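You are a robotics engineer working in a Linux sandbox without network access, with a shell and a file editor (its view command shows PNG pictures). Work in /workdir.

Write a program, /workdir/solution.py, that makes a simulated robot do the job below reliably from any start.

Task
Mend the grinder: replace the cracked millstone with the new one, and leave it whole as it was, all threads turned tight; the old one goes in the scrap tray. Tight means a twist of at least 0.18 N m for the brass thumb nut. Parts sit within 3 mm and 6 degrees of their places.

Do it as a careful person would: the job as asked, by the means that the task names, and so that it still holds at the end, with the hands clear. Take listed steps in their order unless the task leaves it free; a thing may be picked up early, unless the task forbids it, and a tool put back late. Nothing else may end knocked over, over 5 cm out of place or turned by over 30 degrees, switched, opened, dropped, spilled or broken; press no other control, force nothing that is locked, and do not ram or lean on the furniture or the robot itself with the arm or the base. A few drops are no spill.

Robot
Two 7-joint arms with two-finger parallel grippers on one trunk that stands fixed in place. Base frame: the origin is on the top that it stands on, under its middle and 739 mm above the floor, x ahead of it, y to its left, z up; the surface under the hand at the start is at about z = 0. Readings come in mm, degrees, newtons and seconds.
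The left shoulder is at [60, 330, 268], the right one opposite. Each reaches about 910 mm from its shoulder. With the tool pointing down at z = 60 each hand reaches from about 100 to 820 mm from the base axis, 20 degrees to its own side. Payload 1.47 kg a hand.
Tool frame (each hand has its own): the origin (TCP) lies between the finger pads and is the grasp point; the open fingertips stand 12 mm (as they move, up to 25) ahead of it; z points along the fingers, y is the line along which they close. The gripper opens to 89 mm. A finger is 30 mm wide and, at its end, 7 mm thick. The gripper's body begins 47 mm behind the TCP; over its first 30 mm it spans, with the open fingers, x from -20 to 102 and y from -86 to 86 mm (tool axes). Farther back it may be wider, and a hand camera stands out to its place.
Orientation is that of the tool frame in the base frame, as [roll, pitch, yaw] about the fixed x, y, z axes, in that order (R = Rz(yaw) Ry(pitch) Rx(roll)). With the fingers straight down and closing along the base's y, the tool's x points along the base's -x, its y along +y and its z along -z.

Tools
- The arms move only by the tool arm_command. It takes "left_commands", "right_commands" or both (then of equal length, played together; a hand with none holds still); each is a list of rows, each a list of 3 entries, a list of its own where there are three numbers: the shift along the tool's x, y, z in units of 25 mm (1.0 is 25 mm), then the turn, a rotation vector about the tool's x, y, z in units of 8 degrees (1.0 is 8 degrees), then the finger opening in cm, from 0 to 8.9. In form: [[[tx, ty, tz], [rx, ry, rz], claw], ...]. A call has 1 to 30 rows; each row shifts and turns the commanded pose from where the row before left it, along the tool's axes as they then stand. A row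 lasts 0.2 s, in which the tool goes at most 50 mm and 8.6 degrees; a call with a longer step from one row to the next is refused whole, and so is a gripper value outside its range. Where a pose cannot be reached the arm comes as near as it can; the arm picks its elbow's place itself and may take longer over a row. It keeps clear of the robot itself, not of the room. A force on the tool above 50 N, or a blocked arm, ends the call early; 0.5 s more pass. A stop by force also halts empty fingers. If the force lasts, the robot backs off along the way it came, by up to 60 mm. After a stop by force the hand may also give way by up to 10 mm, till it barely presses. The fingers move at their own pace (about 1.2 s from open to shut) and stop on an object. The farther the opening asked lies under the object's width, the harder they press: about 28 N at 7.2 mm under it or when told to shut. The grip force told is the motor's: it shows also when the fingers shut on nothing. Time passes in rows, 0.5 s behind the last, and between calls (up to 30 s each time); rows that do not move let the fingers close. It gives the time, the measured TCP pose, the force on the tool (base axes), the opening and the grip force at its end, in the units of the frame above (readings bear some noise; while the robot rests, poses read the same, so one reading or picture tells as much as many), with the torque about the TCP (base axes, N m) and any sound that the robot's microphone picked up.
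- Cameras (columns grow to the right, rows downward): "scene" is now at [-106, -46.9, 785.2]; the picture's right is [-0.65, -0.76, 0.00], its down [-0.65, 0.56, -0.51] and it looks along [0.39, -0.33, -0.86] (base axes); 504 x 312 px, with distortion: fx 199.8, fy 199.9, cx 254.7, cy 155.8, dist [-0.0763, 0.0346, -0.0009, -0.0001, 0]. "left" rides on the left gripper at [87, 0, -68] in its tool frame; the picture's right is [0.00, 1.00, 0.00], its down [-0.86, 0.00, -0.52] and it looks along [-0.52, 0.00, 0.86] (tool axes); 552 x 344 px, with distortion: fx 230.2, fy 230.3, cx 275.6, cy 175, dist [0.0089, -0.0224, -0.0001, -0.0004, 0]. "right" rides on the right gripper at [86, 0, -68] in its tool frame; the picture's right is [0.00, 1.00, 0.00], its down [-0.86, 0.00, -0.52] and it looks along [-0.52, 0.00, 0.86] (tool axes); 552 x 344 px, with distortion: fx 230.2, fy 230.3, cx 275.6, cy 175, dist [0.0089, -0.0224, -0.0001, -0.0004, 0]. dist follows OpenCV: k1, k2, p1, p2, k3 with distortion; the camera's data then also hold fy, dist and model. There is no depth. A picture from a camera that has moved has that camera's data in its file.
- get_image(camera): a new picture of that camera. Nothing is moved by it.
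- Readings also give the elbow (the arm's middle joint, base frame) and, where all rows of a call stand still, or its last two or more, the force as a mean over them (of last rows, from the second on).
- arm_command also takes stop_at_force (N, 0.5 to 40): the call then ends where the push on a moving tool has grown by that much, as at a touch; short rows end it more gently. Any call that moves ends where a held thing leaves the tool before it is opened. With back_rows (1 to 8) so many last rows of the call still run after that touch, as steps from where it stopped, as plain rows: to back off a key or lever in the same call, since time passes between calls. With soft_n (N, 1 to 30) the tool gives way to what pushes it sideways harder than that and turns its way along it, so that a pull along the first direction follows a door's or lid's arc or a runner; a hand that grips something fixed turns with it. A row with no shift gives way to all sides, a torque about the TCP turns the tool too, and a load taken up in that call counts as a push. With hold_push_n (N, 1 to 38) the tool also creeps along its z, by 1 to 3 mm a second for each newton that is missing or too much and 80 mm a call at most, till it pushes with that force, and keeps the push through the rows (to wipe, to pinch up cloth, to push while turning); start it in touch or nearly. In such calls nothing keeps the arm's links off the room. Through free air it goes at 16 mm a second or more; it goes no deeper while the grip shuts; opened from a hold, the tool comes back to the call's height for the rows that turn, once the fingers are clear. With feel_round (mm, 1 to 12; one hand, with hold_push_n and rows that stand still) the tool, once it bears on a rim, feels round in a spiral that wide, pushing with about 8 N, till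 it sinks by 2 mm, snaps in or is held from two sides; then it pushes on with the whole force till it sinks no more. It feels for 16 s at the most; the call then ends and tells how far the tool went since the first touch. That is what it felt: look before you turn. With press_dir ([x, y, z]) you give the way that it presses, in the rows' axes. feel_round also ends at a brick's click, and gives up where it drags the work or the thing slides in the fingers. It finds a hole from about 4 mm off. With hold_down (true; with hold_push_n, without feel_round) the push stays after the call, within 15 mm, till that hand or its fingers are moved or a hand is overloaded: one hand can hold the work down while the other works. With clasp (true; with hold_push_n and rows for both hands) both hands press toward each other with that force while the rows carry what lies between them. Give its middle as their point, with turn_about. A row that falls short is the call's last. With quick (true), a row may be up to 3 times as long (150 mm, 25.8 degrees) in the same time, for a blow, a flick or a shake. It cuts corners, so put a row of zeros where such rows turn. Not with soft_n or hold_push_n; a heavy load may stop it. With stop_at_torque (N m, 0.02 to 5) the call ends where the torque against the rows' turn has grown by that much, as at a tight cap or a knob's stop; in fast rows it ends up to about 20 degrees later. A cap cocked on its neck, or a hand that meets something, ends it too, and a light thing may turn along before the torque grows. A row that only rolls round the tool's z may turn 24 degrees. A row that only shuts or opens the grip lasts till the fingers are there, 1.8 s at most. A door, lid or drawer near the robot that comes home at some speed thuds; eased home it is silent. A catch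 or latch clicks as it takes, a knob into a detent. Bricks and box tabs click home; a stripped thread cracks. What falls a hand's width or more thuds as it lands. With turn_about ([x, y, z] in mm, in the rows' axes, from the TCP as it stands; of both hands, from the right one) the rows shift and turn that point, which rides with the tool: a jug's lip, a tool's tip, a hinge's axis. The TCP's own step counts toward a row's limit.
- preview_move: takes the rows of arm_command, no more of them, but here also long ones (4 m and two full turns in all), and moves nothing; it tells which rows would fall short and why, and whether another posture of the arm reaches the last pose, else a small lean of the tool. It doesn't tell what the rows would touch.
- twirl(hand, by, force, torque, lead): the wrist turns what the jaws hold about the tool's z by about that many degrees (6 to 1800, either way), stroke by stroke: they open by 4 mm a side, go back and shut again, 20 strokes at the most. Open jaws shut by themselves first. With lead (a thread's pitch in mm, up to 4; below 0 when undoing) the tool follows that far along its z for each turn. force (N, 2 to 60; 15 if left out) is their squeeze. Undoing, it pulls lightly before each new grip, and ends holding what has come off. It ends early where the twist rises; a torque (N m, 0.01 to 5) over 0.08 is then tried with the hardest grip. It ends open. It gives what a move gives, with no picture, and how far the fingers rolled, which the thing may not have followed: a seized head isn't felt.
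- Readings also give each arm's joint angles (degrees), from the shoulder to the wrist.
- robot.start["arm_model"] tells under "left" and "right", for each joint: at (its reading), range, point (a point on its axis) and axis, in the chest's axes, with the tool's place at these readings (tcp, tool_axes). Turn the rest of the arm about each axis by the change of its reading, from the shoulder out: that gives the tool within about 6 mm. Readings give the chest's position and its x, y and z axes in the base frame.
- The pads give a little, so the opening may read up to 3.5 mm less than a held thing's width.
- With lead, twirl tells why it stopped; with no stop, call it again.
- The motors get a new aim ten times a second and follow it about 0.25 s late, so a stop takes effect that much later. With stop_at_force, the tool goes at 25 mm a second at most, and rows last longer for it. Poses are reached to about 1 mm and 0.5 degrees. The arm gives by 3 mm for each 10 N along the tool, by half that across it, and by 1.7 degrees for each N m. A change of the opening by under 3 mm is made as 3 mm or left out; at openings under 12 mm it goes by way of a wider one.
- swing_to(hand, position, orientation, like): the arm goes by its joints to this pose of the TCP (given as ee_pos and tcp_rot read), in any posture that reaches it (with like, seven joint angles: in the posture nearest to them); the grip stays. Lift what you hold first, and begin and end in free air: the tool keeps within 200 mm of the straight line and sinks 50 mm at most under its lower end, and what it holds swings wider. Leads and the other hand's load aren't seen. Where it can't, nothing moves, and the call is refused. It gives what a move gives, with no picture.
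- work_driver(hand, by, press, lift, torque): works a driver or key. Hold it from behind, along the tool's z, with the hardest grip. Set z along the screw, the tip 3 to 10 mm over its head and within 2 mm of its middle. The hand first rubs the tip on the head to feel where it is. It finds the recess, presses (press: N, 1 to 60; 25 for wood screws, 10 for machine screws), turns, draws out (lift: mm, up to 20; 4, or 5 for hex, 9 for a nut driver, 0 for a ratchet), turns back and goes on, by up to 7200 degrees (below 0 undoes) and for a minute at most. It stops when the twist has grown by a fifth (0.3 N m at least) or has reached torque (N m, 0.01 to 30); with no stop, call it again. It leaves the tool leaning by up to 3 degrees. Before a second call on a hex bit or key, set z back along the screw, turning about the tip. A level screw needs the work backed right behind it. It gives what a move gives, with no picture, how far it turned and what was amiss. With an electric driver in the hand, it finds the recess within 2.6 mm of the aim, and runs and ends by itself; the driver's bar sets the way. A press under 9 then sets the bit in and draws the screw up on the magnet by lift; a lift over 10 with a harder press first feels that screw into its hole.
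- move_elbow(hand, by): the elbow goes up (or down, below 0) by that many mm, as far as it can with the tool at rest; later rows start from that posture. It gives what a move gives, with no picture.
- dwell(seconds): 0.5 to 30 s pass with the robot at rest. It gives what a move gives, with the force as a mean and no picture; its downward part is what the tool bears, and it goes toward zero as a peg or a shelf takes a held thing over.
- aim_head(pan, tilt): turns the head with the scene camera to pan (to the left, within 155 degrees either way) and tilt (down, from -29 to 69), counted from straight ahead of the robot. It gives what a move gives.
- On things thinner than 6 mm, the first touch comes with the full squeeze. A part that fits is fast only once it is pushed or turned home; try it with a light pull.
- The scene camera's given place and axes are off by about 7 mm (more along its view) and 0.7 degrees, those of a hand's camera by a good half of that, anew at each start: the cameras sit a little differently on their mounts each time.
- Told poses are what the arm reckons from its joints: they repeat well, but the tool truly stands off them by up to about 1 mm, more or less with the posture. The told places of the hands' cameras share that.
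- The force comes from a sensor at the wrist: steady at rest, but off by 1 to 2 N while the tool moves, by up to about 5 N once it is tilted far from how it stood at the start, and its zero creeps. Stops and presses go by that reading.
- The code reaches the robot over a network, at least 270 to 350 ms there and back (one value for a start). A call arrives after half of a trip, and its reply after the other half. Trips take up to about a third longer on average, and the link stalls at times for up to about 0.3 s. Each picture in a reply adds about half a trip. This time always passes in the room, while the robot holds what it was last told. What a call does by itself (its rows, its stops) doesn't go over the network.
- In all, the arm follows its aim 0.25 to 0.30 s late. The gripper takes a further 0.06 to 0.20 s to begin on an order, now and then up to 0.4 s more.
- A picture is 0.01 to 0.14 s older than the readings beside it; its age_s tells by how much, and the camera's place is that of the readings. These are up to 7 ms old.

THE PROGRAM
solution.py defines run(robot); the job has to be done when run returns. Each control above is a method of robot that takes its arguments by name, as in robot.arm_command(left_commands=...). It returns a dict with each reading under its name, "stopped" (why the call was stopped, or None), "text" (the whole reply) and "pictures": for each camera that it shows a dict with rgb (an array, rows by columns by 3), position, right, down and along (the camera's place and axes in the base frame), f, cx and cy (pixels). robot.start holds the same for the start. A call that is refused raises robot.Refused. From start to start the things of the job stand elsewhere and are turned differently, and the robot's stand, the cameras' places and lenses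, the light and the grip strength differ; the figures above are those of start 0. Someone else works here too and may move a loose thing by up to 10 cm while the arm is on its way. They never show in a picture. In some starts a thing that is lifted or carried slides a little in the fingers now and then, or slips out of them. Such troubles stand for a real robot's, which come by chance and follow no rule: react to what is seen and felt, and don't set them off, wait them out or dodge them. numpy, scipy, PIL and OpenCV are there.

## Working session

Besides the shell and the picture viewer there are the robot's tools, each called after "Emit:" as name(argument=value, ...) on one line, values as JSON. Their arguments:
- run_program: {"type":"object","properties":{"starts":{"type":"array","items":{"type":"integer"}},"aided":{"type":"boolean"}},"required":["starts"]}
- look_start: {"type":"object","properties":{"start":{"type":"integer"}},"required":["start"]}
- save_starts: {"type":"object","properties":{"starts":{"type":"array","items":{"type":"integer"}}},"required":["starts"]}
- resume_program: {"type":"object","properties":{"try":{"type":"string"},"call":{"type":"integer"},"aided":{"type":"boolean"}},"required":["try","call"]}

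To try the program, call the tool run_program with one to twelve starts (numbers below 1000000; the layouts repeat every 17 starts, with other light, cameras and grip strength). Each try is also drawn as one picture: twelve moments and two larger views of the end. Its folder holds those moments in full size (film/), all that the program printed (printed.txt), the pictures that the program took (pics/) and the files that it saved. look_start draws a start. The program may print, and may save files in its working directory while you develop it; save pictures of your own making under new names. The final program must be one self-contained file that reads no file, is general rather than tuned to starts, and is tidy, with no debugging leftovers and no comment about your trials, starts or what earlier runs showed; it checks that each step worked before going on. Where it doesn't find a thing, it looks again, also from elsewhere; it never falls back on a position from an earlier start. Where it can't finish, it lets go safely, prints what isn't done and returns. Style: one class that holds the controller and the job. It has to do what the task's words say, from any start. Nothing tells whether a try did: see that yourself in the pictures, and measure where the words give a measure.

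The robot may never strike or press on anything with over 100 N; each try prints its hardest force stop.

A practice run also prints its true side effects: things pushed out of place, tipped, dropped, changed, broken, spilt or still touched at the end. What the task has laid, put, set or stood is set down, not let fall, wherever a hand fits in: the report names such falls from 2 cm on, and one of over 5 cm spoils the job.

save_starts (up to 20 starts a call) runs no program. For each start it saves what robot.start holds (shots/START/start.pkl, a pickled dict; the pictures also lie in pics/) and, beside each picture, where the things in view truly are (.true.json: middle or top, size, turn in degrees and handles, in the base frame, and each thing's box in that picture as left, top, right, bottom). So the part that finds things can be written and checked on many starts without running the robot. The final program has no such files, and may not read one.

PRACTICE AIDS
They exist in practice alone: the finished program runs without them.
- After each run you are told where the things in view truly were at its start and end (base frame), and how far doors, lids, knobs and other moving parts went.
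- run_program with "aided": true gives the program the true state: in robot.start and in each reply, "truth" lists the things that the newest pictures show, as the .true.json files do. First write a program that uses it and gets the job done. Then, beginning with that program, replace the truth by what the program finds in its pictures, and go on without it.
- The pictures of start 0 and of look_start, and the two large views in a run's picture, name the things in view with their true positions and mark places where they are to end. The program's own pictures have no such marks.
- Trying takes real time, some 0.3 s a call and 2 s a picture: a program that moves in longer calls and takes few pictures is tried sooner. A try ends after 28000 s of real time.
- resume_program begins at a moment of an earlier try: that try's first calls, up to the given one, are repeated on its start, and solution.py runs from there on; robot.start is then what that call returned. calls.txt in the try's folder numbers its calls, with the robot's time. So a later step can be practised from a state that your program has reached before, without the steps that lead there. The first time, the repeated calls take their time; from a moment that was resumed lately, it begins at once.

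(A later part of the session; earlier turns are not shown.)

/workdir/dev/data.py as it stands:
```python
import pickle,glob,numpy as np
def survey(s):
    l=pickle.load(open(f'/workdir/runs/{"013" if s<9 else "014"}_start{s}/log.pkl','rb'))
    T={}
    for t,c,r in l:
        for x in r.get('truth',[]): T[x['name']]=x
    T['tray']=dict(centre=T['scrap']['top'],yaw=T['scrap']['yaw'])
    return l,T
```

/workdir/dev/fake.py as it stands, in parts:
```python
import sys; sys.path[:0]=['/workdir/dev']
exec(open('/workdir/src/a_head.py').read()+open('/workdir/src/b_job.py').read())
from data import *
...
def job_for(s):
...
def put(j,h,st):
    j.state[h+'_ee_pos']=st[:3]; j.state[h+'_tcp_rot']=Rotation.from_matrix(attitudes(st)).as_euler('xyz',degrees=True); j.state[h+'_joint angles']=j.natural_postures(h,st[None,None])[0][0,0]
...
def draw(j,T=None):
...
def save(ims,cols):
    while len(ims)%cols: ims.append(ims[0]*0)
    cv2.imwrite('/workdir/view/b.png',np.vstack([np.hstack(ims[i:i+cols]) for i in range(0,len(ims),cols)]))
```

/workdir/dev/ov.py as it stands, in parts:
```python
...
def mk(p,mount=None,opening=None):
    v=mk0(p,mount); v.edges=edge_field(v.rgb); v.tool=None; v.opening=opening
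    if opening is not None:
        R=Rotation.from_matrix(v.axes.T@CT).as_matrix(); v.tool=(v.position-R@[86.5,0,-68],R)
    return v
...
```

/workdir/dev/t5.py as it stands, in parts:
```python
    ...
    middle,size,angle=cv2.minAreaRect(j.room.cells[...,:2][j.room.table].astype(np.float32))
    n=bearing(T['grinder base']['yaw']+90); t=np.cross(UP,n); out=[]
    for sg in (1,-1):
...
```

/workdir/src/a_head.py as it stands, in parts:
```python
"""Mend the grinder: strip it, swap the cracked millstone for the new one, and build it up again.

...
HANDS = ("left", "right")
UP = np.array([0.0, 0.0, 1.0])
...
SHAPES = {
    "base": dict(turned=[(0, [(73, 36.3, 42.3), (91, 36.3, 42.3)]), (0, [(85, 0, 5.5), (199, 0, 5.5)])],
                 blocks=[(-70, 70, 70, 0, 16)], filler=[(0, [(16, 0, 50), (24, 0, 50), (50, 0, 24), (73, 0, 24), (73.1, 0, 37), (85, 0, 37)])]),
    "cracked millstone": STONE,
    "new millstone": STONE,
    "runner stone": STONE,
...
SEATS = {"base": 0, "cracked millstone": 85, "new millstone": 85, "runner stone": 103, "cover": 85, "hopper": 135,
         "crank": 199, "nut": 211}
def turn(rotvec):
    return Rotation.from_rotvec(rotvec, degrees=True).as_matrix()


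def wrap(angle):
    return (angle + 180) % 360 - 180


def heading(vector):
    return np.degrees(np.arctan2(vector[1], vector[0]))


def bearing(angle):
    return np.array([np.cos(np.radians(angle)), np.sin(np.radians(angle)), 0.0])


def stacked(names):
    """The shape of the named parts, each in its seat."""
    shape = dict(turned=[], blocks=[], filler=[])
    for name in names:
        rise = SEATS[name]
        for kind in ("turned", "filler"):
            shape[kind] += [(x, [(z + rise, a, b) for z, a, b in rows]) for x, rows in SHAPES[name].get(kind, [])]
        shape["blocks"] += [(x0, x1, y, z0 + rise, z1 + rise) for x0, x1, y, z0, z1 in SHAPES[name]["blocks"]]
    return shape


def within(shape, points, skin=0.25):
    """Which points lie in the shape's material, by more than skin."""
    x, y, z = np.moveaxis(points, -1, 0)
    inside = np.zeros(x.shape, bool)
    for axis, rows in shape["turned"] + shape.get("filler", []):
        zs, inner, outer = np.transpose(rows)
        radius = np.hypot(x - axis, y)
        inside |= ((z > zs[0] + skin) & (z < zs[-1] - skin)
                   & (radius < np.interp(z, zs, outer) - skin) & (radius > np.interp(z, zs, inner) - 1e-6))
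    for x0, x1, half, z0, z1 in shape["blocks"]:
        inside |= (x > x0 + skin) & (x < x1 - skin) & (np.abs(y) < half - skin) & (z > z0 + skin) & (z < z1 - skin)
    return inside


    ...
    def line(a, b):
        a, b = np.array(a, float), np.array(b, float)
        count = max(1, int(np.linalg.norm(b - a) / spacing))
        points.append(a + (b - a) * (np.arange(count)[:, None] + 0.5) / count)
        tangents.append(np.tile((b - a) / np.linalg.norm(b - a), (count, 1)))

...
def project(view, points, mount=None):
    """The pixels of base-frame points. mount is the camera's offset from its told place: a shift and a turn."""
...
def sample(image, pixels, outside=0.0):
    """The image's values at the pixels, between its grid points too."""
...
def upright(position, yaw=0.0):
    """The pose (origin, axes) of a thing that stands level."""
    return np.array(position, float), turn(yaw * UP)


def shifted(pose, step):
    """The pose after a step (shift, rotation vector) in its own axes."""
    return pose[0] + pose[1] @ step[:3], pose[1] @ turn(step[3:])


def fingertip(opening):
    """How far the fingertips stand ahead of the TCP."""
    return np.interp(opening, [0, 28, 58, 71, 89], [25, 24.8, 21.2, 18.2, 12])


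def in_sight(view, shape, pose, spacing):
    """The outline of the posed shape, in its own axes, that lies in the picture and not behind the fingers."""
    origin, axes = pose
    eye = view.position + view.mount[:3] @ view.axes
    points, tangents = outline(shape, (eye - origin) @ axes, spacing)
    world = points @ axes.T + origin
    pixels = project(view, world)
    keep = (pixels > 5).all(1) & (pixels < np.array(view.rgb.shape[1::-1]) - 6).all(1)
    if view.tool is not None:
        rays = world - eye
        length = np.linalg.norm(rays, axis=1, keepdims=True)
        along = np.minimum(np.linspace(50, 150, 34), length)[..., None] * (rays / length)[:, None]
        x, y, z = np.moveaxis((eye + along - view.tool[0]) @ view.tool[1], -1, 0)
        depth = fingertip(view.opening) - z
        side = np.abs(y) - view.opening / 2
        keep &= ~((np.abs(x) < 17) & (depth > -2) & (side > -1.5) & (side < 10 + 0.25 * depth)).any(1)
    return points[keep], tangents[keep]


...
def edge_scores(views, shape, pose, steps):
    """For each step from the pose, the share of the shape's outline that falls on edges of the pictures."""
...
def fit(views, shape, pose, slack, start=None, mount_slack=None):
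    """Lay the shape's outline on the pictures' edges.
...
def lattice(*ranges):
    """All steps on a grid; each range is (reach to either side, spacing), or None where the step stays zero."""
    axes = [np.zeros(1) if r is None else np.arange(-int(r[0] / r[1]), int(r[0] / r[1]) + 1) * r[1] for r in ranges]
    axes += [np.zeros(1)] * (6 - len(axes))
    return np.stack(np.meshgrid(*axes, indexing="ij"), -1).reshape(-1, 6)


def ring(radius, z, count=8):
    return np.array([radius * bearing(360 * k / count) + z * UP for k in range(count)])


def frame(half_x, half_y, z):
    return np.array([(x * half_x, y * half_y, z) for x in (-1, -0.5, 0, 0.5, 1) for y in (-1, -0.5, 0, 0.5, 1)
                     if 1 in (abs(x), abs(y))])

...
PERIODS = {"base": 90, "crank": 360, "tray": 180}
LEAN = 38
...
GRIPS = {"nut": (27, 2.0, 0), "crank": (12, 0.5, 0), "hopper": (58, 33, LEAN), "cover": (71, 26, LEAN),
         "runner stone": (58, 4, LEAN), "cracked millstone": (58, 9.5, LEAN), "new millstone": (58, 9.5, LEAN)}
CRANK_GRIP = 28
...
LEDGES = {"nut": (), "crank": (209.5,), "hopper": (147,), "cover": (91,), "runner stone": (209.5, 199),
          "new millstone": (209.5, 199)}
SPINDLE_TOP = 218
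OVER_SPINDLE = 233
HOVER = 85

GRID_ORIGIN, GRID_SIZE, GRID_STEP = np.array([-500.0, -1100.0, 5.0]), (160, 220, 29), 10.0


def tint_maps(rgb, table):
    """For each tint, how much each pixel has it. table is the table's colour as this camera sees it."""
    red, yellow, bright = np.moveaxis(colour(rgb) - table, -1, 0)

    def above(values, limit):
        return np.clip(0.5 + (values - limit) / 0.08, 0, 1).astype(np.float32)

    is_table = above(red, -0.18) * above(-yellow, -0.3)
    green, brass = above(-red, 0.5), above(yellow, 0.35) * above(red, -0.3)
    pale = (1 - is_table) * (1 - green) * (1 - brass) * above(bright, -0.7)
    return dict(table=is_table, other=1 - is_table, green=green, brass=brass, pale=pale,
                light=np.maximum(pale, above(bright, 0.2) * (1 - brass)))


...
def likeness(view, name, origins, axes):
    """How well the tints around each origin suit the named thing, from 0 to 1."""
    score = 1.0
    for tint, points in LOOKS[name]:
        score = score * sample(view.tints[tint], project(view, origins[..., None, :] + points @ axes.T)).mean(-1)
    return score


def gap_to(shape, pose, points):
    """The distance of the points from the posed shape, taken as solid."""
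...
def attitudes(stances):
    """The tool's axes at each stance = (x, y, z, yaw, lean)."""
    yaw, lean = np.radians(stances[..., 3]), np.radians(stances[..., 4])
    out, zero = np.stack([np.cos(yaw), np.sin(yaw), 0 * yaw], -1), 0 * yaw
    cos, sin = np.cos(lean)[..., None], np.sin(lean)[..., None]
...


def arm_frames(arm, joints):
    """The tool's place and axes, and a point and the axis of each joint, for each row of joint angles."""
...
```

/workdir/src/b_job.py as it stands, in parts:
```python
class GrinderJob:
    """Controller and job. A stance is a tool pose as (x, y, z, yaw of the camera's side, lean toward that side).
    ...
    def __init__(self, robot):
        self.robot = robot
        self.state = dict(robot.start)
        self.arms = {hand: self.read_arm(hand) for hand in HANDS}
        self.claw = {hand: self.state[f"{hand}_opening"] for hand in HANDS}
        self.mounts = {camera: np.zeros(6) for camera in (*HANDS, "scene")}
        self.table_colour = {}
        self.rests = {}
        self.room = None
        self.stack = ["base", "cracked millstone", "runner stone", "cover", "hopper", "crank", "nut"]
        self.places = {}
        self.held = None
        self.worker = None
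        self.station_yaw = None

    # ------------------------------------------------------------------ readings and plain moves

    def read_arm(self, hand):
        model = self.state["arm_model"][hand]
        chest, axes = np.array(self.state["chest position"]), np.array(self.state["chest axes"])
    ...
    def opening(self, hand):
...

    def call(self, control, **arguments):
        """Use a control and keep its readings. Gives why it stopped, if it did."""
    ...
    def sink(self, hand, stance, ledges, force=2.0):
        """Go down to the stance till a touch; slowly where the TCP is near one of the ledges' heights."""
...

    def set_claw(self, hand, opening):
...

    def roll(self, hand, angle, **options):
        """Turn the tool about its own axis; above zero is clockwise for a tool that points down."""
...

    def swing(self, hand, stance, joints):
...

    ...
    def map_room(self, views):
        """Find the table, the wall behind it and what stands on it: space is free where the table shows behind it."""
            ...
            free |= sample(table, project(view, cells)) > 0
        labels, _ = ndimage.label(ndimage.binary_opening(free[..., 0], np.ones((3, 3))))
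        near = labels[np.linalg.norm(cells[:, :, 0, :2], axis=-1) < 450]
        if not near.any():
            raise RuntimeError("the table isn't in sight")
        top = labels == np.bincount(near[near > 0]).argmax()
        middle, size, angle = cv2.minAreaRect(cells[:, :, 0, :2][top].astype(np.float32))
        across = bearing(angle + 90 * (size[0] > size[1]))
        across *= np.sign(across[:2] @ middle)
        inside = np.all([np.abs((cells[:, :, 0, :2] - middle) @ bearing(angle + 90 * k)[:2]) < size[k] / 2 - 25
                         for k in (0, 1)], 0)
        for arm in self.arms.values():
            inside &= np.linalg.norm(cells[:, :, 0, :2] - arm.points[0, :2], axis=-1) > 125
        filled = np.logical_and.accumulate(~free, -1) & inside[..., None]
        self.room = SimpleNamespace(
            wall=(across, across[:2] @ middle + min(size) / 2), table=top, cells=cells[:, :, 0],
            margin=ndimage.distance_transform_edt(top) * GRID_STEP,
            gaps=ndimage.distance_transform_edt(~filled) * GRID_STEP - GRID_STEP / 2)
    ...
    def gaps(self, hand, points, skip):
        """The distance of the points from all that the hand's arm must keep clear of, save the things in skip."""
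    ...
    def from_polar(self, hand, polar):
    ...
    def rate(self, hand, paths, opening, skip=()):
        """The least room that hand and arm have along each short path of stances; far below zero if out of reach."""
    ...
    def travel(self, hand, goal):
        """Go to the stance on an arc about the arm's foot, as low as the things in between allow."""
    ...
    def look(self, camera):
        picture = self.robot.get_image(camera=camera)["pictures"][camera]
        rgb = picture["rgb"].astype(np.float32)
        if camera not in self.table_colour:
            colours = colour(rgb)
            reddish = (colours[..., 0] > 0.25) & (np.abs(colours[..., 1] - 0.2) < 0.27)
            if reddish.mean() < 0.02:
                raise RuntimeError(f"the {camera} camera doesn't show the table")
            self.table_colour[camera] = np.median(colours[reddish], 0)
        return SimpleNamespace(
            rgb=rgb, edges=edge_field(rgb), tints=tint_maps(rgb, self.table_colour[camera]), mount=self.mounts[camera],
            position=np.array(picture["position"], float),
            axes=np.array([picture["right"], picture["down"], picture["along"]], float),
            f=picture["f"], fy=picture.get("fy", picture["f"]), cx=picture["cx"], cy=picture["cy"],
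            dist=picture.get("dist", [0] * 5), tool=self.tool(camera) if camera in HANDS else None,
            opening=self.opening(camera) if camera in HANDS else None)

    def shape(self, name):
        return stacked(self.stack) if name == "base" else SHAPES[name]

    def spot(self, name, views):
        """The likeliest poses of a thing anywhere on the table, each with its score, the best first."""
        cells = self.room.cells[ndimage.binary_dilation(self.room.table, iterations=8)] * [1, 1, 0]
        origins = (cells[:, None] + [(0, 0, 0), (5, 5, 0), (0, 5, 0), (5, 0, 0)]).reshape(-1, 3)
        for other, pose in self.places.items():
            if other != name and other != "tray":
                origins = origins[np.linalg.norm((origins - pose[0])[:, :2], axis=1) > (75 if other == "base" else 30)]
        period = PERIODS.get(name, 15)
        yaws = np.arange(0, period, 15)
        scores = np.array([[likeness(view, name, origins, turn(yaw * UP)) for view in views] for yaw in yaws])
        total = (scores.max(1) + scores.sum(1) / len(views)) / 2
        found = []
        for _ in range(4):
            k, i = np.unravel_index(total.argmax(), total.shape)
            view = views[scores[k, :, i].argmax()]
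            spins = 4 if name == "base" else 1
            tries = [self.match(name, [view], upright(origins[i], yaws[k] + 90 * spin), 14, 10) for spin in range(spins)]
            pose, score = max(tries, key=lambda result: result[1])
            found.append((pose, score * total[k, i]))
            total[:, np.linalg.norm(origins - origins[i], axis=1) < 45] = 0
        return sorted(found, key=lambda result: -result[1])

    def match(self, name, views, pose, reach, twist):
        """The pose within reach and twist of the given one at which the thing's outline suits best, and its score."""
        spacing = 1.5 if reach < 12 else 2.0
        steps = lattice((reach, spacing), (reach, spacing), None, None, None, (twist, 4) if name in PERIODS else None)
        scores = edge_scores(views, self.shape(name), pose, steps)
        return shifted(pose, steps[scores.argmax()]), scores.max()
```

```bash
cd /workdir; python - <<'E'
s=open('src/b_job.py').read()
s=s.replace("""        across *= np.sign(across[:2] @ middle)
""","""        edge = np.r_[middle, 0] + np.linspace(-0.45, 0.45, 40)[:, None] * max(size) * np.cross(UP, across)
        shade = [np.nanmedian([sample(view.tints["bright"], project(view, edge + side * across * (min(size) / 2 + 20)), np.nan)
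                               for view in views]) for side in (1, -1)]
        if shade[1] < shade[0]:
            across = -across
""")
s=s.replace("""opening=self.opening(camera) if camera in HANDS else None)""","""opening=self.opening(camera) if camera in HANDS else None,
            load=(SHAPES[self.held.name], self.load_pose()) if self.held else None)""")
s=s.replace('''    def shape(self, name):
        return stacked(self.stack) if name == "base" else SHAPES[name]
''','''    def shape(self, name):
        return stacked(self.stack) if name == "base" else SHAPES[name]
''')
s=s.replace('''self.match(name, [view], upright(origins[i], yaws[k] + 90 * spin), 14, 10) for spin in range(spins)]''','''match([view], self.shape(name), upright(origins[i], yaws[k] + 90 * spin), 14, 10 * (name in PERIODS))
                     for spin in range(spins)]''')
s=s[:s.index("    def match(self")]
s+='''    def survey(self, names):
        """Look the table over, from other sides too if need be, till the named things are found."""
        views, missing = [], list(names)
        pan, tilt = self.state["head pan, tilt"]
        for aside in (0, 35, -35):
            for hand in HANDS:
                try:
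                    if self.room:
                        self.cross(hand, self.from_polar(hand, self.polar(hand, self.rests[hand]) + [0, aside, 0, 0, 0]))
                except LookupError:
                    continue
            if aside:
                self.call("aim_head", pan=float(np.clip(pan + aside, -150, 150)), tilt=float(np.clip(tilt, 45, 68)))
            views += [self.look(camera) for camera in (*HANDS, "scene")]
            if not self.room:
                self.map_room(views)
            for name in list(missing):
                pose, score = self.spot(name, views)[0]
                if score > FOUND[name == "base"]:
                    self.places[name] = pose
                    missing.remove(name)
            if not missing:
                return views
        raise RuntimeError(f"not found: {', '.join(missing)}")

    def calibrate(self, hand):
        """Find the camera's true place on the hand, by rolling the wrist over the grinder."""
        mount, shape = self.mounts[hand], stacked(self.stack)
        stance = self.from_polar(hand, self.polar(hand, np.r_[self.places["base"][0][:2], 295, 0, 0]) * [1, 1, 1, 0, 0])
        self.claw[hand] = 89
        self.travel(hand, stance)
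        views, tries = [self.look(hand)], []
        for mount[2] in (-10, -5, 0, 5, 10):
            tries.append((*match(views, shape, self.places["base"], 32, 0), mount[2]))
        pose, _, mount[2] = max(tries, key=lambda result: result[1])
        steps = lattice(None, None, None, None, None, (180, 2))
        pose = shifted(pose, steps[edge_scores(views, shape, pose, steps).argmax()] * ("crank" in self.stack))
        pose, _, mount[:] = fit(views, shape, pose, (4, 4, 0, 0, 0, 3), mount_slack=(0, 0, 6, 0, 0, 0))
        stance[:3] = np.r_[pose[0][:2], 280]
        self.line(hand, stance)
        joints, views = self.joints(hand), []
        sense = np.sign(arm_frames(self.arms[hand], joints[None])[3][0, 6, 2])
        for angle in (0, 14, 45, 88, -88, None):
            if angle is None:
                self.swing(hand, stance, joints)
                self.travel(hand, np.r_[stance[:2], 290, self.station_yaw if hand == self.worker else stance[3],
                                        LEAN * (hand == self.worker)])
            elif angle:
                self.swing(hand, stance + [0, 0, 0, angle, 0], joints + sense * angle * np.eye(7)[6])
            views.append(self.look(hand))
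            for _ in range(2):
                pose, support, mount[:] = fit(views, shape, upright(pose[0] * [1, 1, 0], heading(pose[1][:, 0])),
                                              (4, 4, 0.5, 0, 0, 3), mount_slack=(4, 4, 5, 0.3, 0.3, 0.3))
        if support < 0.45:
            mount[:] = 0
            raise LookupError("the grinder isn't where it seemed to be")
        self.places["base"] = pose
        self.calibrated.add(hand)

    def locate(self, name, view, reach=9):
        """Measure where a thing on the table stands, near where it should be."""
        origin, axes = self.places[name]
        shape = SHAPES[name]
        pose, score = match([view], shape, (origin * [1, 1, 0], axes), reach, 10 * (name in PERIODS))
        pose, support, _ = fit([view], shape, pose, (3, 3, 1, 0, 0, 3 * (name in PERIODS)))
        if score < 0.45 or support < 0.4 or likeness(view, name, *pose) < 0.2:
            raise LookupError(f"the {name} isn't where it was")
        self.places[name] = pose
        return pose

    def locate_base(self, view, slack):
        """Measure where the grinder stands, since it gives way to a push."""
        pose, score = match([view], stacked(self.stack), self.places["base"], 6, 0)
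        if np.linalg.norm(pose[0] - self.places["base"][0]) < 2.5:
            pose = self.places["base"]
        else:
            slack = 2.0
        pose, support, _ = fit([view], stacked(self.stack, ["base"]), pose, (slack, slack, slack / 4, 0, 0, slack))
        if score < 0.4:
            raise LookupError("the grinder isn't where it was")
        self.places["base"] = pose

    def locate_mounted(self, name, view):
        """Measure how a part sits on the grinder."""
        shape, (origin, axes) = stacked(self.stack, [name]), self.places["base"]
        steps = lattice(None, None, (2, 1), None, (9, 1.5), (9, 1.5)) if name == "crank" else lattice((1, 1), (1, 1), (3, 1))
        pose = origin + SEATS[name] * UP, axes
        shape = stacked(self.stack, [name], -SEATS[name])
        scores = edge_scores([view], shape, pose, steps)
        slack = (0.4, 0.4, 1, 0, 6, 5) if name == "crank" else (1, 1, 2, 0, 0, 0)
        pose, support, _ = fit([view], shape, pose, slack, steps[scores.argmax()])
        if scores.max() < 0.4 or support < 0.35:
            raise LookupError(f"the {name} isn't in its seat")
        return pose

    def load_pose(self):
        position, axes = self.tool(self.held.hand)
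        return position + axes @ self.held.pose[0], axes @ self.held.pose[1]

    def locate_load(self, view):
        """Measure how the held part lies in the fingers: it can slide along the pads and pivot between them."""
        shape, pose = SHAPES[self.held.name], self.load_pose()
        slack, start = np.array([1.5, 0.5, 1.5, 0.3, 1.5, 0.5 * (self.held.name == "crank")]), None
        near, wide = lattice((2, 1), None, (2, 1), None, (2, 2)), lattice((10, 1), None, (12, 1), None, (16, 4))
        scores = [edge_scores([view], shape, pose, steps) for steps in (near, wide)]
        if scores[1].max() > scores[0].max() + 0.06:
            pose, slack = shifted(pose, wide[scores[1].argmax()]), slack * [2, 1, 2, 1, 3, 1]
        else:
            start = near[scores[0].argmax()]
        (origin, axes), support, _ = fit([view], shape, pose, slack, start)
        if support < 0.3:
            raise LookupError(f"the {self.held.name} doesn't lie well in the fingers")
        position, tool = self.tool(self.held.hand)
        self.held.pose = (origin - position) @ tool, tool.T @ axes

    # ------------------------------------------------------------------ choosing grips and places

    @staticmethod
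    def grip_stances(name, origins, yaws, lean, height=None):
        """The stances that grip a part standing level at the origins; the crank points away from the camera."""
        width, usual, _ = GRIPS[name]
        rise = (usual if height is None else height) + fingertip(width) * np.cos(np.radians(lean)) + 15 * np.sin(np.radians(lean))
        origins, yaws = np.broadcast_arrays(np.atleast_2d(origins), np.reshape(yaws, (-1, 1)))
        back = CRANK_GRIP * (name == "crank") * np.array([bearing(yaw) for yaw in yaws[:, 0]])
        return np.c_[origins - back + rise * UP, yaws[:, 0], np.full(len(yaws), lean)]

    @staticmethod
    def wide(name):
        return min(GRIPS[name][0] + 22, 89)

    def choose_station(self):
        """Pick the arm that does the work, and the side from which it reaches in under the spindle's top."""
        origin, axes = self.places["base"]
        best = (-np.inf, None, None)
        for hand in HANDS:
            azimuth = heading(origin - self.arms[hand].points[0])
            distance = np.linalg.norm((origin - self.arms[hand].points[0])[:2])
            tops = [self.grip_stances("nut", origin + SEATS["nut"] * UP, azimuth + np.array([0, -90, 90]), 0),
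                    self.grip_stances("crank", origin + SEATS["crank"] * UP, heading(-axes[:, 0]), 0)]
            top = self.rate(hand, np.vstack(tops)[:, None] + np.outer([55, 0], np.eye(5)[2]), 50, ["base"]).min()
            offs = np.arange(-150, 151, 15)
            low = self.grip_stances("new millstone", origin + SEATS["new millstone"] * UP, azimuth + offs, LEAN)
            room = np.minimum(self.rate(hand, low[:, None] + np.outer([170, 85, 0], np.eye(5)[2]), 89, ["base"]), top)
            merit = np.minimum(room, 20) - 0.02 * np.abs(offs) - 0.02 * distance + 0.1 * room
            if merit.max() > best[0] and room[merit.argmax()] > 0:
                best = (merit.max(), hand, azimuth + offs[merit.argmax()])
        if best[1] is None:
            raise RuntimeError("neither arm has room to work on the grinder")
        _, self.worker, self.station_yaw = best

    def choose_grip(self, name, pose, hand, lean, skip, yaws=None):
        """The roomiest stance that grips the part at the pose, and the room it has."""
        if yaws is None:
            yaws = [heading(-pose[1][:, 0])] if name == "crank" else heading(pose[1][:, 0]) + np.arange(0, 360, 10)
        low = lean == 0 and "stone" in name
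        stances = self.grip_stances(name, pose[0], yaws, lean, 3 if low else None)
        room = self.rate(hand, stances[:, None] + np.outer([HOVER, 0], np.eye(5)[2]), self.wide(name), skip)
        off = np.abs(self.polar(hand, stances)[:, 3])
        room[off > 172] = -1000
        merit = np.minimum(room, 20) + 0.1 * room - 0.02 * off + 4 * (np.arange(len(room)) == 0) * (name in self.parked)
        return stances[merit.argmax()], room[merit.argmax()]

    def choose_spot(self, name, needs):
        """A free place near the grinder for the part, as a pose. needs lists the (hand, lean) that must reach it."""
        hand, lean = needs[0]
        cells = self.room.cells[::3, ::3][self.room.margin[::3, ::3] > 75] * [1, 1, 0]
        distance = np.linalg.norm(cells - self.arms[hand].points[0] * [1, 1, 0], axis=1)
        cells = cells[(distance > 240) & (distance < 640)]
        radius = 75 if name == "crank" else GRIPS[name][0] / 2
        free = self.gaps(hand, cells + 10 * UP, [name]) - radius
        cost = 0.06 * np.linalg.norm(cells - self.places["base"][0], axis=1) - 0.3 * np.minimum(free, 80)
        for other in ("new millstone", "tray"):
            if other in self.places and other != name:
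                cost += 0.3 * np.maximum(190 - np.linalg.norm(cells - self.places[other][0], axis=1), 0)
        for spoilt in self.spoilt:
            free[np.linalg.norm(cells - spoilt, axis=1) < 80] = 0
        keep = np.argsort(np.where(free > 30, cost, np.inf))[:min(90, (free > 30).sum())]
        offs = np.arange(-150, 151, 30)
        origins, cost = np.repeat(cells[keep], len(offs), 0), np.repeat(cost[keep], len(offs))
        azimuths = self.polar(hand, np.c_[origins, 0 * origins[:, :2]])[:, 1]
        offs = np.tile(offs, len(keep))
        stances = self.grip_stances(name, origins, azimuths + offs, lean)
        room = self.rate(hand, stances[:, None] + np.outer([HOVER, 0], np.eye(5)[2]), self.wide(name), [name])
        for k in np.argsort(np.where(room > 12, cost + 0.04 * np.abs(offs) - 0.7 * room, np.inf))[:min(60, (room > 12).sum())]:
            pose = upright(origins[k], stances[k, 3] + 180 * (name == "crank"))
            if all(self.choose_grip(name, pose, *need, [name])[1] > 12 for need in needs[1:]):
                return pose
        raise RuntimeError(f"there is no free place for the {name}")

    def load_stance(self, origin, yaw):
        """The stance with this yaw in which the held part stands level at the origin."""
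        offset, axes = self.held.pose
        stance = np.r_[origin, yaw, np.degrees(np.arctan2(-axes[0, 2], -axes[2, 2]))]
        stance[:3] -= attitudes(stance) @ offset
        return stance

    # ------------------------------------------------------------------ taking and setting down

    def close_on(self, name, hand, origin):
        """Shut the fingers on the part that stands at the origin."""
        self.set_claw(hand, 0)
        if abs(self.opening(hand) - GRIPS[name][0]) > 5:
            self.set_claw(hand, self.wide(name))
            raise LookupError(f"the fingers didn't get the {name}")
        position, axes = self.tool(hand)
        offset = (origin - position) @ axes * [1, 0, 1]
        self.held = SimpleNamespace(name=name, hand=hand, pose=(offset, axes.T @ turn(
            (self.stance(hand)[3] + 180 * (name == "crank")) * UP)))

    def let_go(self):
        name, hand, self.held = self.held.name, self.held.hand, None
        self.set_claw(hand, min(GRIPS[name][0] + 14, 89))

    def pick(self, name, hand, lean):
        """Take a part from the table."""
        self.claw[hand] = self.wide(name)
        for _ in range(4):
            aim = self.places[name]
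            stance, room = self.choose_grip(name, aim, hand, lean, [name])
            if room < 2:
                raise LookupError(f"the {hand} hand has no room at the {name}")
            self.travel(hand, stance + lifted(HOVER))
            pose = self.locate(name, self.look(hand), 9 if name in self.parked else 24)
            if np.linalg.norm((pose[0] - aim[0])[:2]) < 6:
                break
        yaw = heading(-pose[1][:, 0]) if name == "crank" else stance[3]
        stance = self.choose_grip(name, upright(pose[0] * [1, 1, 0], yaw + 180 * (name == "crank")), hand, lean, [name], [yaw])[0]
        self.line(hand, stance + lifted(HOVER - 15))
        if self.sink(hand, stance, (), 4):
            raise LookupError(f"the hand touched something on its way down to the {name}")
        self.close_on(name, hand, pose[0] * [1, 1, 0])
        del self.places[name]
        self.rise(hand, stance[2] + HOVER)

    def set_down(self, pose, skip=()):
        """Stand the held part at the pose, by touch."""
        name, hand = self.held.name, self.held.hand
        yaw = heading(pose[1][:, 0]) + 180 * (name == "crank")
        self.travel(hand, self.load_stance(pose[0] + HOVER * UP, yaw))
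        view = self.look(hand)
        self.locate_load(view)
        if "tray" in skip:
            before = self.places["tray"][0]
            shift = (self.locate("tray", view, 24)[0] - before) * [1, 1, 0]
            pose = pose[0] + shift, pose[1]
        elif sample(view.tints["table"], project(view, ring(GRIPS[name][0] / 2 + 8, 0, 16) + pose[0])).mean() < 0.6:
            self.spoilt.append(pose[0])
            raise LookupError(f"the place chosen for the {name} isn't free")
        stance = self.load_stance(pose[0], yaw)
        self.line(hand, stance + lifted(40))
        touched = self.sink(hand, stance - lifted(6), [stance[2] + 1, stance[2] - 3])
        if not touched or self.stance(hand)[2] > stance[2] + 5:
            self.spoilt.append(pose[0])
            raise LookupError(f"the {name} didn't meet the table where it should")
        origin, axes = self.load_pose()
        self.let_go()
        self.places[name] = upright(origin * [1, 1, 0] + pose[0] * UP, heading(axes[:, 0]))
        self.parked.add(name)
        self.rise(hand, stance[2] + HOVER)
        self.locate(name, self.look(hand))

    def park(self, needs=None):
        name, hand = self.held.name, self.held.hand
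        lean = LEAN if self.load_stance(np.zeros(3), 0)[4] > LEAN / 2 else 0
        self.set_down(self.choose_spot(name, [(hand, lean)] + (needs or [])))

    # ------------------------------------------------------------------ work on the grinder

    def over_grinder(self, name):
        """The stance that grips the part in its seat, and the one from which the hand goes down to it."""
        origin, axes = self.places["base"]
        yaw = {"nut": heading(origin - self.arms[self.worker].points[0]),
               "crank": heading(-axes[:, 0])}.get(name, self.station_yaw)
        stance = self.grip_stances(name, origin + SEATS[name] * UP, yaw, GRIPS[name][2])[0]
        return stance, stance + lifted(max(OVER_SPINDLE - SEATS[name], 50))

    def approach(self, name):
        """Bring the open fingers to just above a part on the grinder, and measure how it sits."""
        hand = self.worker
        self.claw[hand] = self.wide(name)
        stance, hover = self.over_grinder(name)
        self.travel(hand, hover)
        view = self.look(hand)
        self.locate_base(view, 0.5)
        if hover[2] > stance[2] + 60:
            if self.sink(hand, self.over_grinder(name)[0] + lifted(45), (), 4):
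                raise LookupError(f"the hand touched something on its way down to the {name}")
            view = self.look(hand)
            self.locate_base(view, 1.5)
        return self.locate_mounted(name, view)

    def take_off(self, name):
        """Lift a part off the spindle."""
        hand = self.worker
        origin, axes = self.approach(name)
        level, hover = self.over_grinder(name)
        if name == "crank":
            level = stance = self.grip_stances(name, origin * [1, 1, 0] + SEATS[name] * UP, heading(-axes[:, 0]), 0)[0]
            sag = np.degrees(np.arcsin(-axes[2, 0]))
            hub = origin + 6 * axes[:, 2]
            stance = np.r_[hub + turn(sag * axes[:, 1]) @ (level[:3] - hub), level[3], -sag]
        else:
            level = stance = np.r_[origin[:2], level[2:]]
        self.line(hand, stance + lifted(25))
        if self.sink(hand, stance, (), 4):
            raise LookupError(f"the hand touched something on its way down to the {name}")
        if name == "nut":
            self.unscrew(stance)
        else:
            self.close_on(name, hand, origin)
        if name == "crank":
            self.held.pose = (np.array([CRANK_GRIP, 0, level[2] - SEATS[name]]), turn([0, 180, 0]))
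            self.line(hand, level, 1.5)
        self.stack.remove(name)
        self.withdraw(np.r_[level[:2], hover[2], level[3:]])

    def withdraw(self, hover):
        """Draw the held part up along the spindle, and see where that leaves the grinder."""
        hand = self.worker
        start = self.stance(hand)
        for z in sorted({min(start[2] + 50, hover[2]), hover[2]}):
            if self.line(hand, np.r_[start[:2], z, start[3:]], 5, stop_at_force=12):
                raise LookupError(f"the {self.held.name} sticks on the spindle")
            if z < start[2] + 51:
                self.locate_base(self.look(hand), 1.5)

    def unscrew(self, stance):
        """Undo the nut by half turns, till a light pull finds it free. Ends holding it."""
        hand, turns = self.worker, 0.0
        self.call("twirl", hand=hand, by=-40, force=40, lead=-1)
        while turns < 12:
            self.claw[hand] = GRIPS["nut"][0] + 12
            self.regrip(stance + [0, 0, turns, -90, 0])
            self.close_on("nut", hand, stance[:3] - [0, 0, stance[2] - SEATS["nut"] - turns])
            self.roll(hand, -180)
            turns += 0.5
            if not self.pull_holds():
                return
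            self.held = None
            self.set_claw(hand, GRIPS["nut"][0] + 12)
        raise LookupError("the nut doesn't come off")

    def regrip(self, stance):
        """Roll the open hand back to the stance."""
        hand = self.worker
        angle = self.polar(hand, self.stance(hand))[3] - self.polar(hand, stance)[3]
        if abs(angle) > 12:
            self.roll(hand, angle - 5 * np.sign(angle))
        self.line(hand, stance)

    def pull_holds(self):
        """Whether the thread keeps the gripped nut from following a light pull."""
        hand = self.worker
        return self.rows(hand, [((0, 0, -0.6), (0, 0, 0))] * 10, stop_at_force=4) is not None

    def screw_on(self):
        """With the nut resting on the stud: start the thread, run the nut down and tighten it."""
        hand = self.worker
        axis = self.stance(hand)
        self.roll(hand, 175, hold_push_n=3)
        if not self.pull_holds():
            raise LookupError("the nut's thread didn't take")
        self.let_go()
        self.stack.append("nut")
        azimuth = heading(axis[:3] - self.arms[hand].points[0])
        for stroke in range(24):
            self.regrip(np.r_[axis[:2], max(axis[2] - 0.5 * (stroke + 1), self.over_grinder("nut")[0][2]), azimuth + 90, 0])
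            self.set_claw(hand, 0)
            snug = self.roll(hand, 180, stop_at_torque=0.08)
            self.set_claw(hand, GRIPS["nut"][0] + 12)
            if snug:
                break
        self.regrip(np.r_[self.stance(hand)[:3], azimuth + 30, 0])
        self.call("twirl", hand=hand, by=180, force=40, torque=0.26, lead=1)
        self.claw[hand] = self.wide("nut")
        self.set_claw(hand, self.wide("nut"))
        self.rise(hand, self.over_grinder("nut")[1][2])
        view = self.look(hand)
        self.locate_base(view, 1.5)
        self.locate_mounted("nut", view)

    def put_on(self):
        """Let the held part down into its seat, feeling for the way where it catches."""
        name, hand = self.held.name, self.worker
        stance, hover = self.over_grinder(name)
        yaw = stance[3] + 88 * (name == "nut")
        floor = SPINDLE_TOP - 0.5 if name == "nut" else SEATS[name]
        for _ in range(3):
            self.travel(hand, self.load_stance(self.places["base"][0] + (hover[2] - stance[2] + SEATS[name]) * UP, yaw))
            view = self.look(hand)
            self.locate_load(view)
            self.locate_base(view, 0.3 if GRIPS[name][2] else 1.0)
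            centre = self.seen.get(name, self.places["base"][0]) * [1, 1, 0] + (self.places["base"][0][2] + floor) * UP
            if name == "crank":
                yaw = heading(-self.places["base"][1][:, 0])
            aim = self.load_stance(centre, yaw)
            ledges = [aim[2] + ledge - floor for ledge in (*LEDGES[name], floor)]
            z = aim[2] + SPINDLE_TOP + 6 - floor
            for x, y in SEARCH * (0.5 if name == "crank" else 0.9):
                place = aim + np.r_[x * bearing(yaw) + y * bearing(yaw + 90), 0, 0]
                self.line(hand, np.r_[place[:2], z, place[3:]], 5)
                touched = self.sink(hand, place - lifted(5), ledges)
                height = self.stance(hand)[2] - aim[2]
                if touched and height < 2.5:
                    return self.release_seated(hover)
                if not touched:
                    break
                z = aim[2] + height + 3
            self.line(hand, np.r_[self.stance(hand)[:2], aim[2] + OVER_SPINDLE - floor, aim[3:]], 5)
        raise LookupError(f"the {name} doesn't go into its seat")

    def release_seated(self, hover):
        name, hand = self.held.name, self.worker
        if name == "nut":
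            return self.screw_on()
        self.let_go()
        self.stack.append(name)
        self.rise(hand, self.stance(hand)[2] + 45)
        self.claw[hand] = self.wide(name)
        view = self.look(hand)
        self.locate_base(view, 1.5)
        pose = self.locate_mounted(name, view)
        if name == "cover":
            self.seen["hopper"] = pose[0]
        self.rise(hand, hover[2])

    # ------------------------------------------------------------------ the job

    def ferry_hand(self, name, pose, skip):
        """The hand that has most room to grip the part from above at the pose; the working one if it has enough."""
        rooms = {hand: self.choose_grip(name, pose, hand, 0, skip)[1] for hand in HANDS}
        hand = self.worker if rooms[self.worker] > 8 else max(rooms, key=rooms.get)
        if rooms[hand] < 0:
            raise RuntimeError(f"no hand has room for the {name}")
        if hand not in self.calibrated:
            self.calibrate(hand)
        return hand

    def fetch(self, name):
        """Get a part from the table into the working hand, gripped as the grinder needs it."""
        lean = GRIPS[name][2]
        if self.choose_grip(name, self.places[name], self.worker, lean, [name])[1] < 8:
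            self.pick(name, self.ferry_hand(name, self.places[name], [name]), 0)
            self.park([(self.worker, lean)])
        self.pick(name, self.worker, lean)

    def scrap(self, name):
        """Lay the held part in the tray; where this grip can't get in there, stand it aside and take it from above."""
        origin, axes = self.places["tray"]
        floor = origin * [1, 1, 0] + TRAY_FLOOR * UP, axes
        stance, room = self.choose_grip(name, floor, self.worker, LEAN, ["tray"])
        if room < 8:
            pose = self.held
            self.park([(hand, 0) for hand in HANDS if self.choose_grip(name, floor, hand, 0, ["tray"])[1] > 8][:1])
            hand = self.ferry_hand(name, floor, ["tray", name])
            self.pick(name, hand, 0)
            stance = self.choose_grip(name, floor, hand, 0, ["tray"])[0]
        self.set_down(upright(floor[0], stance[3]), ["tray"])

    def run(self):
        for hand in HANDS:
            polar = self.polar(hand, self.stance(hand))
            self.rests[hand] = self.from_polar(hand, np.array([300, polar[1], 600, 0, -31]))
            self.line(hand, self.rests[hand], 40)
        self.map_room(self.survey(["base", "tray", "new millstone"]))
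        self.choose_station()
        self.calibrate(self.worker)
        self.choose_station()
        parts = self.stack[:1:-1]
        for name in parts:
            self.take_off(name)
            self.park()
        self.take_off("cracked millstone")
        self.scrap("cracked millstone")
        for name in ["new millstone"] + parts[::-1]:
            self.fetch(name)
            self.put_on()
        self.cross(self.worker, self.rests[self.worker])


def run(robot):
    GrinderJob(robot).run()
'''
s=s.replace("""        self.station_yaw = None
""","""        self.station_yaw = None
        self.calibrated = set()
        self.parked = set()
        self.spoilt = []
        self.seen = {}
""",1)
open('src/b_job.py','w').write(s)

s=open('src/a_head.py').read()
s=s.replace('''def stacked(names):
    """The shape of the named parts, each in its seat."""
    shape = dict(turned=[], blocks=[], filler=[])
    for name in names:
        rise = SEATS[name]
        for kind in ("turned", "filler"):
            shape[kind] += [(x, [(z + rise, a, b) for z, a, b in rows]) for x, rows in SHAPES[name].get(kind, [])]
        shape["blocks"] += [(x0, x1, y, z0 + rise, z1 + rise) for x0, x1, y, z0, z1 in SHAPES[name]["blocks"]]
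    return shape
''','''def lifted(height):
    return np.array([0, 0, height, 0, 0], float)


def stacked(names, drawn=None, lift=0):
    """The shape of the named parts, each in its seat. Those that aren't drawn only hide what lies behind them."""
    shape = dict(turned=[], blocks=[], filler=[], packing=[])
    for name in names:
        rise, hidden = SEATS[name] + lift, drawn is not None and name not in drawn
        for kind in ("turned", "filler"):
            shape["filler" if hidden else kind] += [(x, [(z + rise, a, b) for z, a, b in rows])
                                                    for x, rows in SHAPES[name].get(kind, [])]
        shape["packing" if hidden else "blocks"] += [(x0, x1, y, z0 + rise, z1 + rise)
                                                     for x0, x1, y, z0, z1 in SHAPES[name]["blocks"]]
    return shape
''')
s=s.replace('''    for x0, x1, half, z0, z1 in shape["blocks"]:
        inside |=''','''    for x0, x1, half, z0, z1 in shape["blocks"] + shape.get("packing", []):
        inside |=''')
s=s.replace('''    if view.tool is not None:
        rays = world - eye
        length = np.linalg.norm(rays, axis=1, keepdims=True)
        along = np.minimum(np.linspace(50, 150, 34), length)[..., None] * (rays / length)[:, None]
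''','''    if view.tool is not None:
        rays = world - eye
        length = np.linalg.norm(rays, axis=1, keepdims=True)
        along = np.minimum(np.linspace(50, 170, 41), length)[..., None] * (rays / length)[:, None]
        if view.load and view.load[0] is not shape:
            keep &= gap_to(*view.load, eye + along).min(1) > 2
''')
s=s.replace('''    return np.stack(np.meshgrid(*axes, indexing="ij"), -1).reshape(-1, 6)
''','''    return np.stack(np.meshgrid(*axes, indexing="ij"), -1).reshape(-1, 6)


def match(views, shape, pose, reach, twist):
    """The pose within reach and twist of the given one at which the shape's outline suits best, and its score."""
    spacing = 1.0 if reach < 12 else 2.0
    steps = lattice((reach, spacing), (reach, spacing), None, None, None, (twist, 3))
    scores = np.concatenate([edge_scores(views, shape, pose, part) for part in np.array_split(steps, len(steps) // 1500 + 1)])
    return shifted(pose, steps[scores.argmax()]), scores.max()
''')
s=s.replace("(0, [(85, 0, 5.5), (199, 0, 5.5)])],\n                 blocks=[(-70, 70, 70, 0, 16)]","(0, [(85, 0, 5.5), (199, 0, 5.5)]),\n                         (0, [(209.5, 0, 2.7), (218, 0, 2.7)])],\n                 blocks=[(-70, 70, 70, 0, 16), (-4, 4, 4, 199, 209.5)]")
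s=s.replace("return dict(table=is_table,","return dict(bright=np.ascontiguousarray(bright, np.float32), table=is_table,")
s=s.replace("HOVER = 85\n","""HOVER = 85
TRAY_FLOOR = 4
FOUND = (0.5, 0.25)
SEARCH = np.array([(0, 0), (0, 0), (1, 0), (-1, 0), (0, 1), (0, -1), (1, 1), (-1, -1), (1, -1), (-1, 1), (2, 0), (-2, 0)], float)
""")
open('src/a_head.py','w').write(s)
E
sed -i "s/v.tool=None; v.opening=opening/v.tool=None; v.load=None; v.opening=opening/" dev/ov.py
cat > dev/t6.py <<'E'
from fake import *
import time
ims=[]
for s in [int(a) for a in sys.argv[1:]] or range(17):
    j,V,T=job_for(s); t0=time.time(); vs=V['survey']; j.map_room(vs); out=[]
    for name,tn in (('base','grinder base'),('tray','tray'),('new millstone','new millstone')): j.places[name]=upright([*T[tn]['centre'][:2],0],T[tn]['yaw'])
    j.map_room(vs); j.choose_station(); h=j.worker
    o=j.places['base'][0]; out=[h,round(wrap(j.station_yaw-heading(o-j.arms[h].points[0]))),'wall',round(heading(j.room.wall[0]))]; arrows=[]
    def cross(st,tag,hand=h):
        j.follow=lambda hand,path: put(j,hand,path[-1]) or out.append(f'{tag}:{path[:,2].max():.0f}'*(path[:,2].max()>max(path[0,2],path[-1,2])+15))
        try: j.cross(hand,st)
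        except LookupError: out.append(tag+':NOWAY'); put(j,hand,st)
    for name in j.stack[:1:-1]:
        st,hov=j.over_grinder(name); j.claw[h]=j.wide(name); cross(hov,'to'+name[:3]); put(j,h,st); j.state[h+'_opening']=GRIPS[name][0]; j.set_claw=lambda h,o:None
        j.close_on(name,h,o+SEATS[name]*UP); j.claw[h]=0; j.stack.remove(name); put(j,h,hov)
        p=j.choose_spot(name,[(h,GRIPS[name][2])]); yaw=heading(p[1][:,0])+180*(name=='crank'); cross(j.load_stance(p[0]+HOVER*UP,yaw),'park'+name[:3])
        j.places[name]=p; j.held=None; arrows.append((p[0],yaw))
    j.stack.remove('cracked millstone'); n='cracked millstone'; tr=j.places['tray']; fl=tr[0]+4*UP,tr[1]
    out+=['tray',[round(j.choose_grip(n,fl,k,l,['tray'])[1]) for k,l in ((h,LEAN),('left',0),('right',0))]]; n='new millstone'
    out+=['new',[round(j.choose_grip(n,j.places[n],k,l,[n])[1]) for k,l in ((h,LEAN),('left',0),('right',0))]]
    print(s,*[o for o in out if o!=''],round(time.time()-t0))
    im,P=draw(j,T)
    for p,y in arrows+[(o,j.station_yaw)]: cv2.line(im,P(*p[:2]),P(*(p+110*bearing(y))[:2]),(255,255,0),1)
    ims.append(im[40:-40,50:-30])
save(ims,4)
E
cd dev; python t6.py
```

```text
Traceback (most recent call last):
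  File "/workdir/dev/t6.py", line 14, in <module>
    st,hov=j.over_grinder(name); j.claw[h]=j.wide(name); cross(hov,'to'+name[:3]); put(j,h,st); j.state[h+'_opening']=GRIPS[name][0]; j.set_claw=lambda h,o:None
                                                         ~~~~~^^^^^^^^^^^^^^^^^^^
  File "/workdir/dev/t6.py", line 11, in cross
    try: j.cross(hand,st)
         ~~~~~~~^^^^^^^^^
  File "<string>", line 703, in cross
  File "/workdir/dev/t6.py", line 10, in <lambda>
    j.follow=lambda hand,path: put(j,hand,path[-1]) or out.append(f'{tag}:{path[:,2].max():.0f}'*(path[:,2].max()>max(path[0,2],path[-1,2])+15))
                                                                  ~~~~~~~~~~~~~~~~~~~~~~~~~~~~~~^^~~~~~~~~~~~~~~~~~~~~~~~~~~~~~~~~~~~~~~~~~~~~~
TypeError: can't multiply sequence by non-int of type 'numpy.bool'
```

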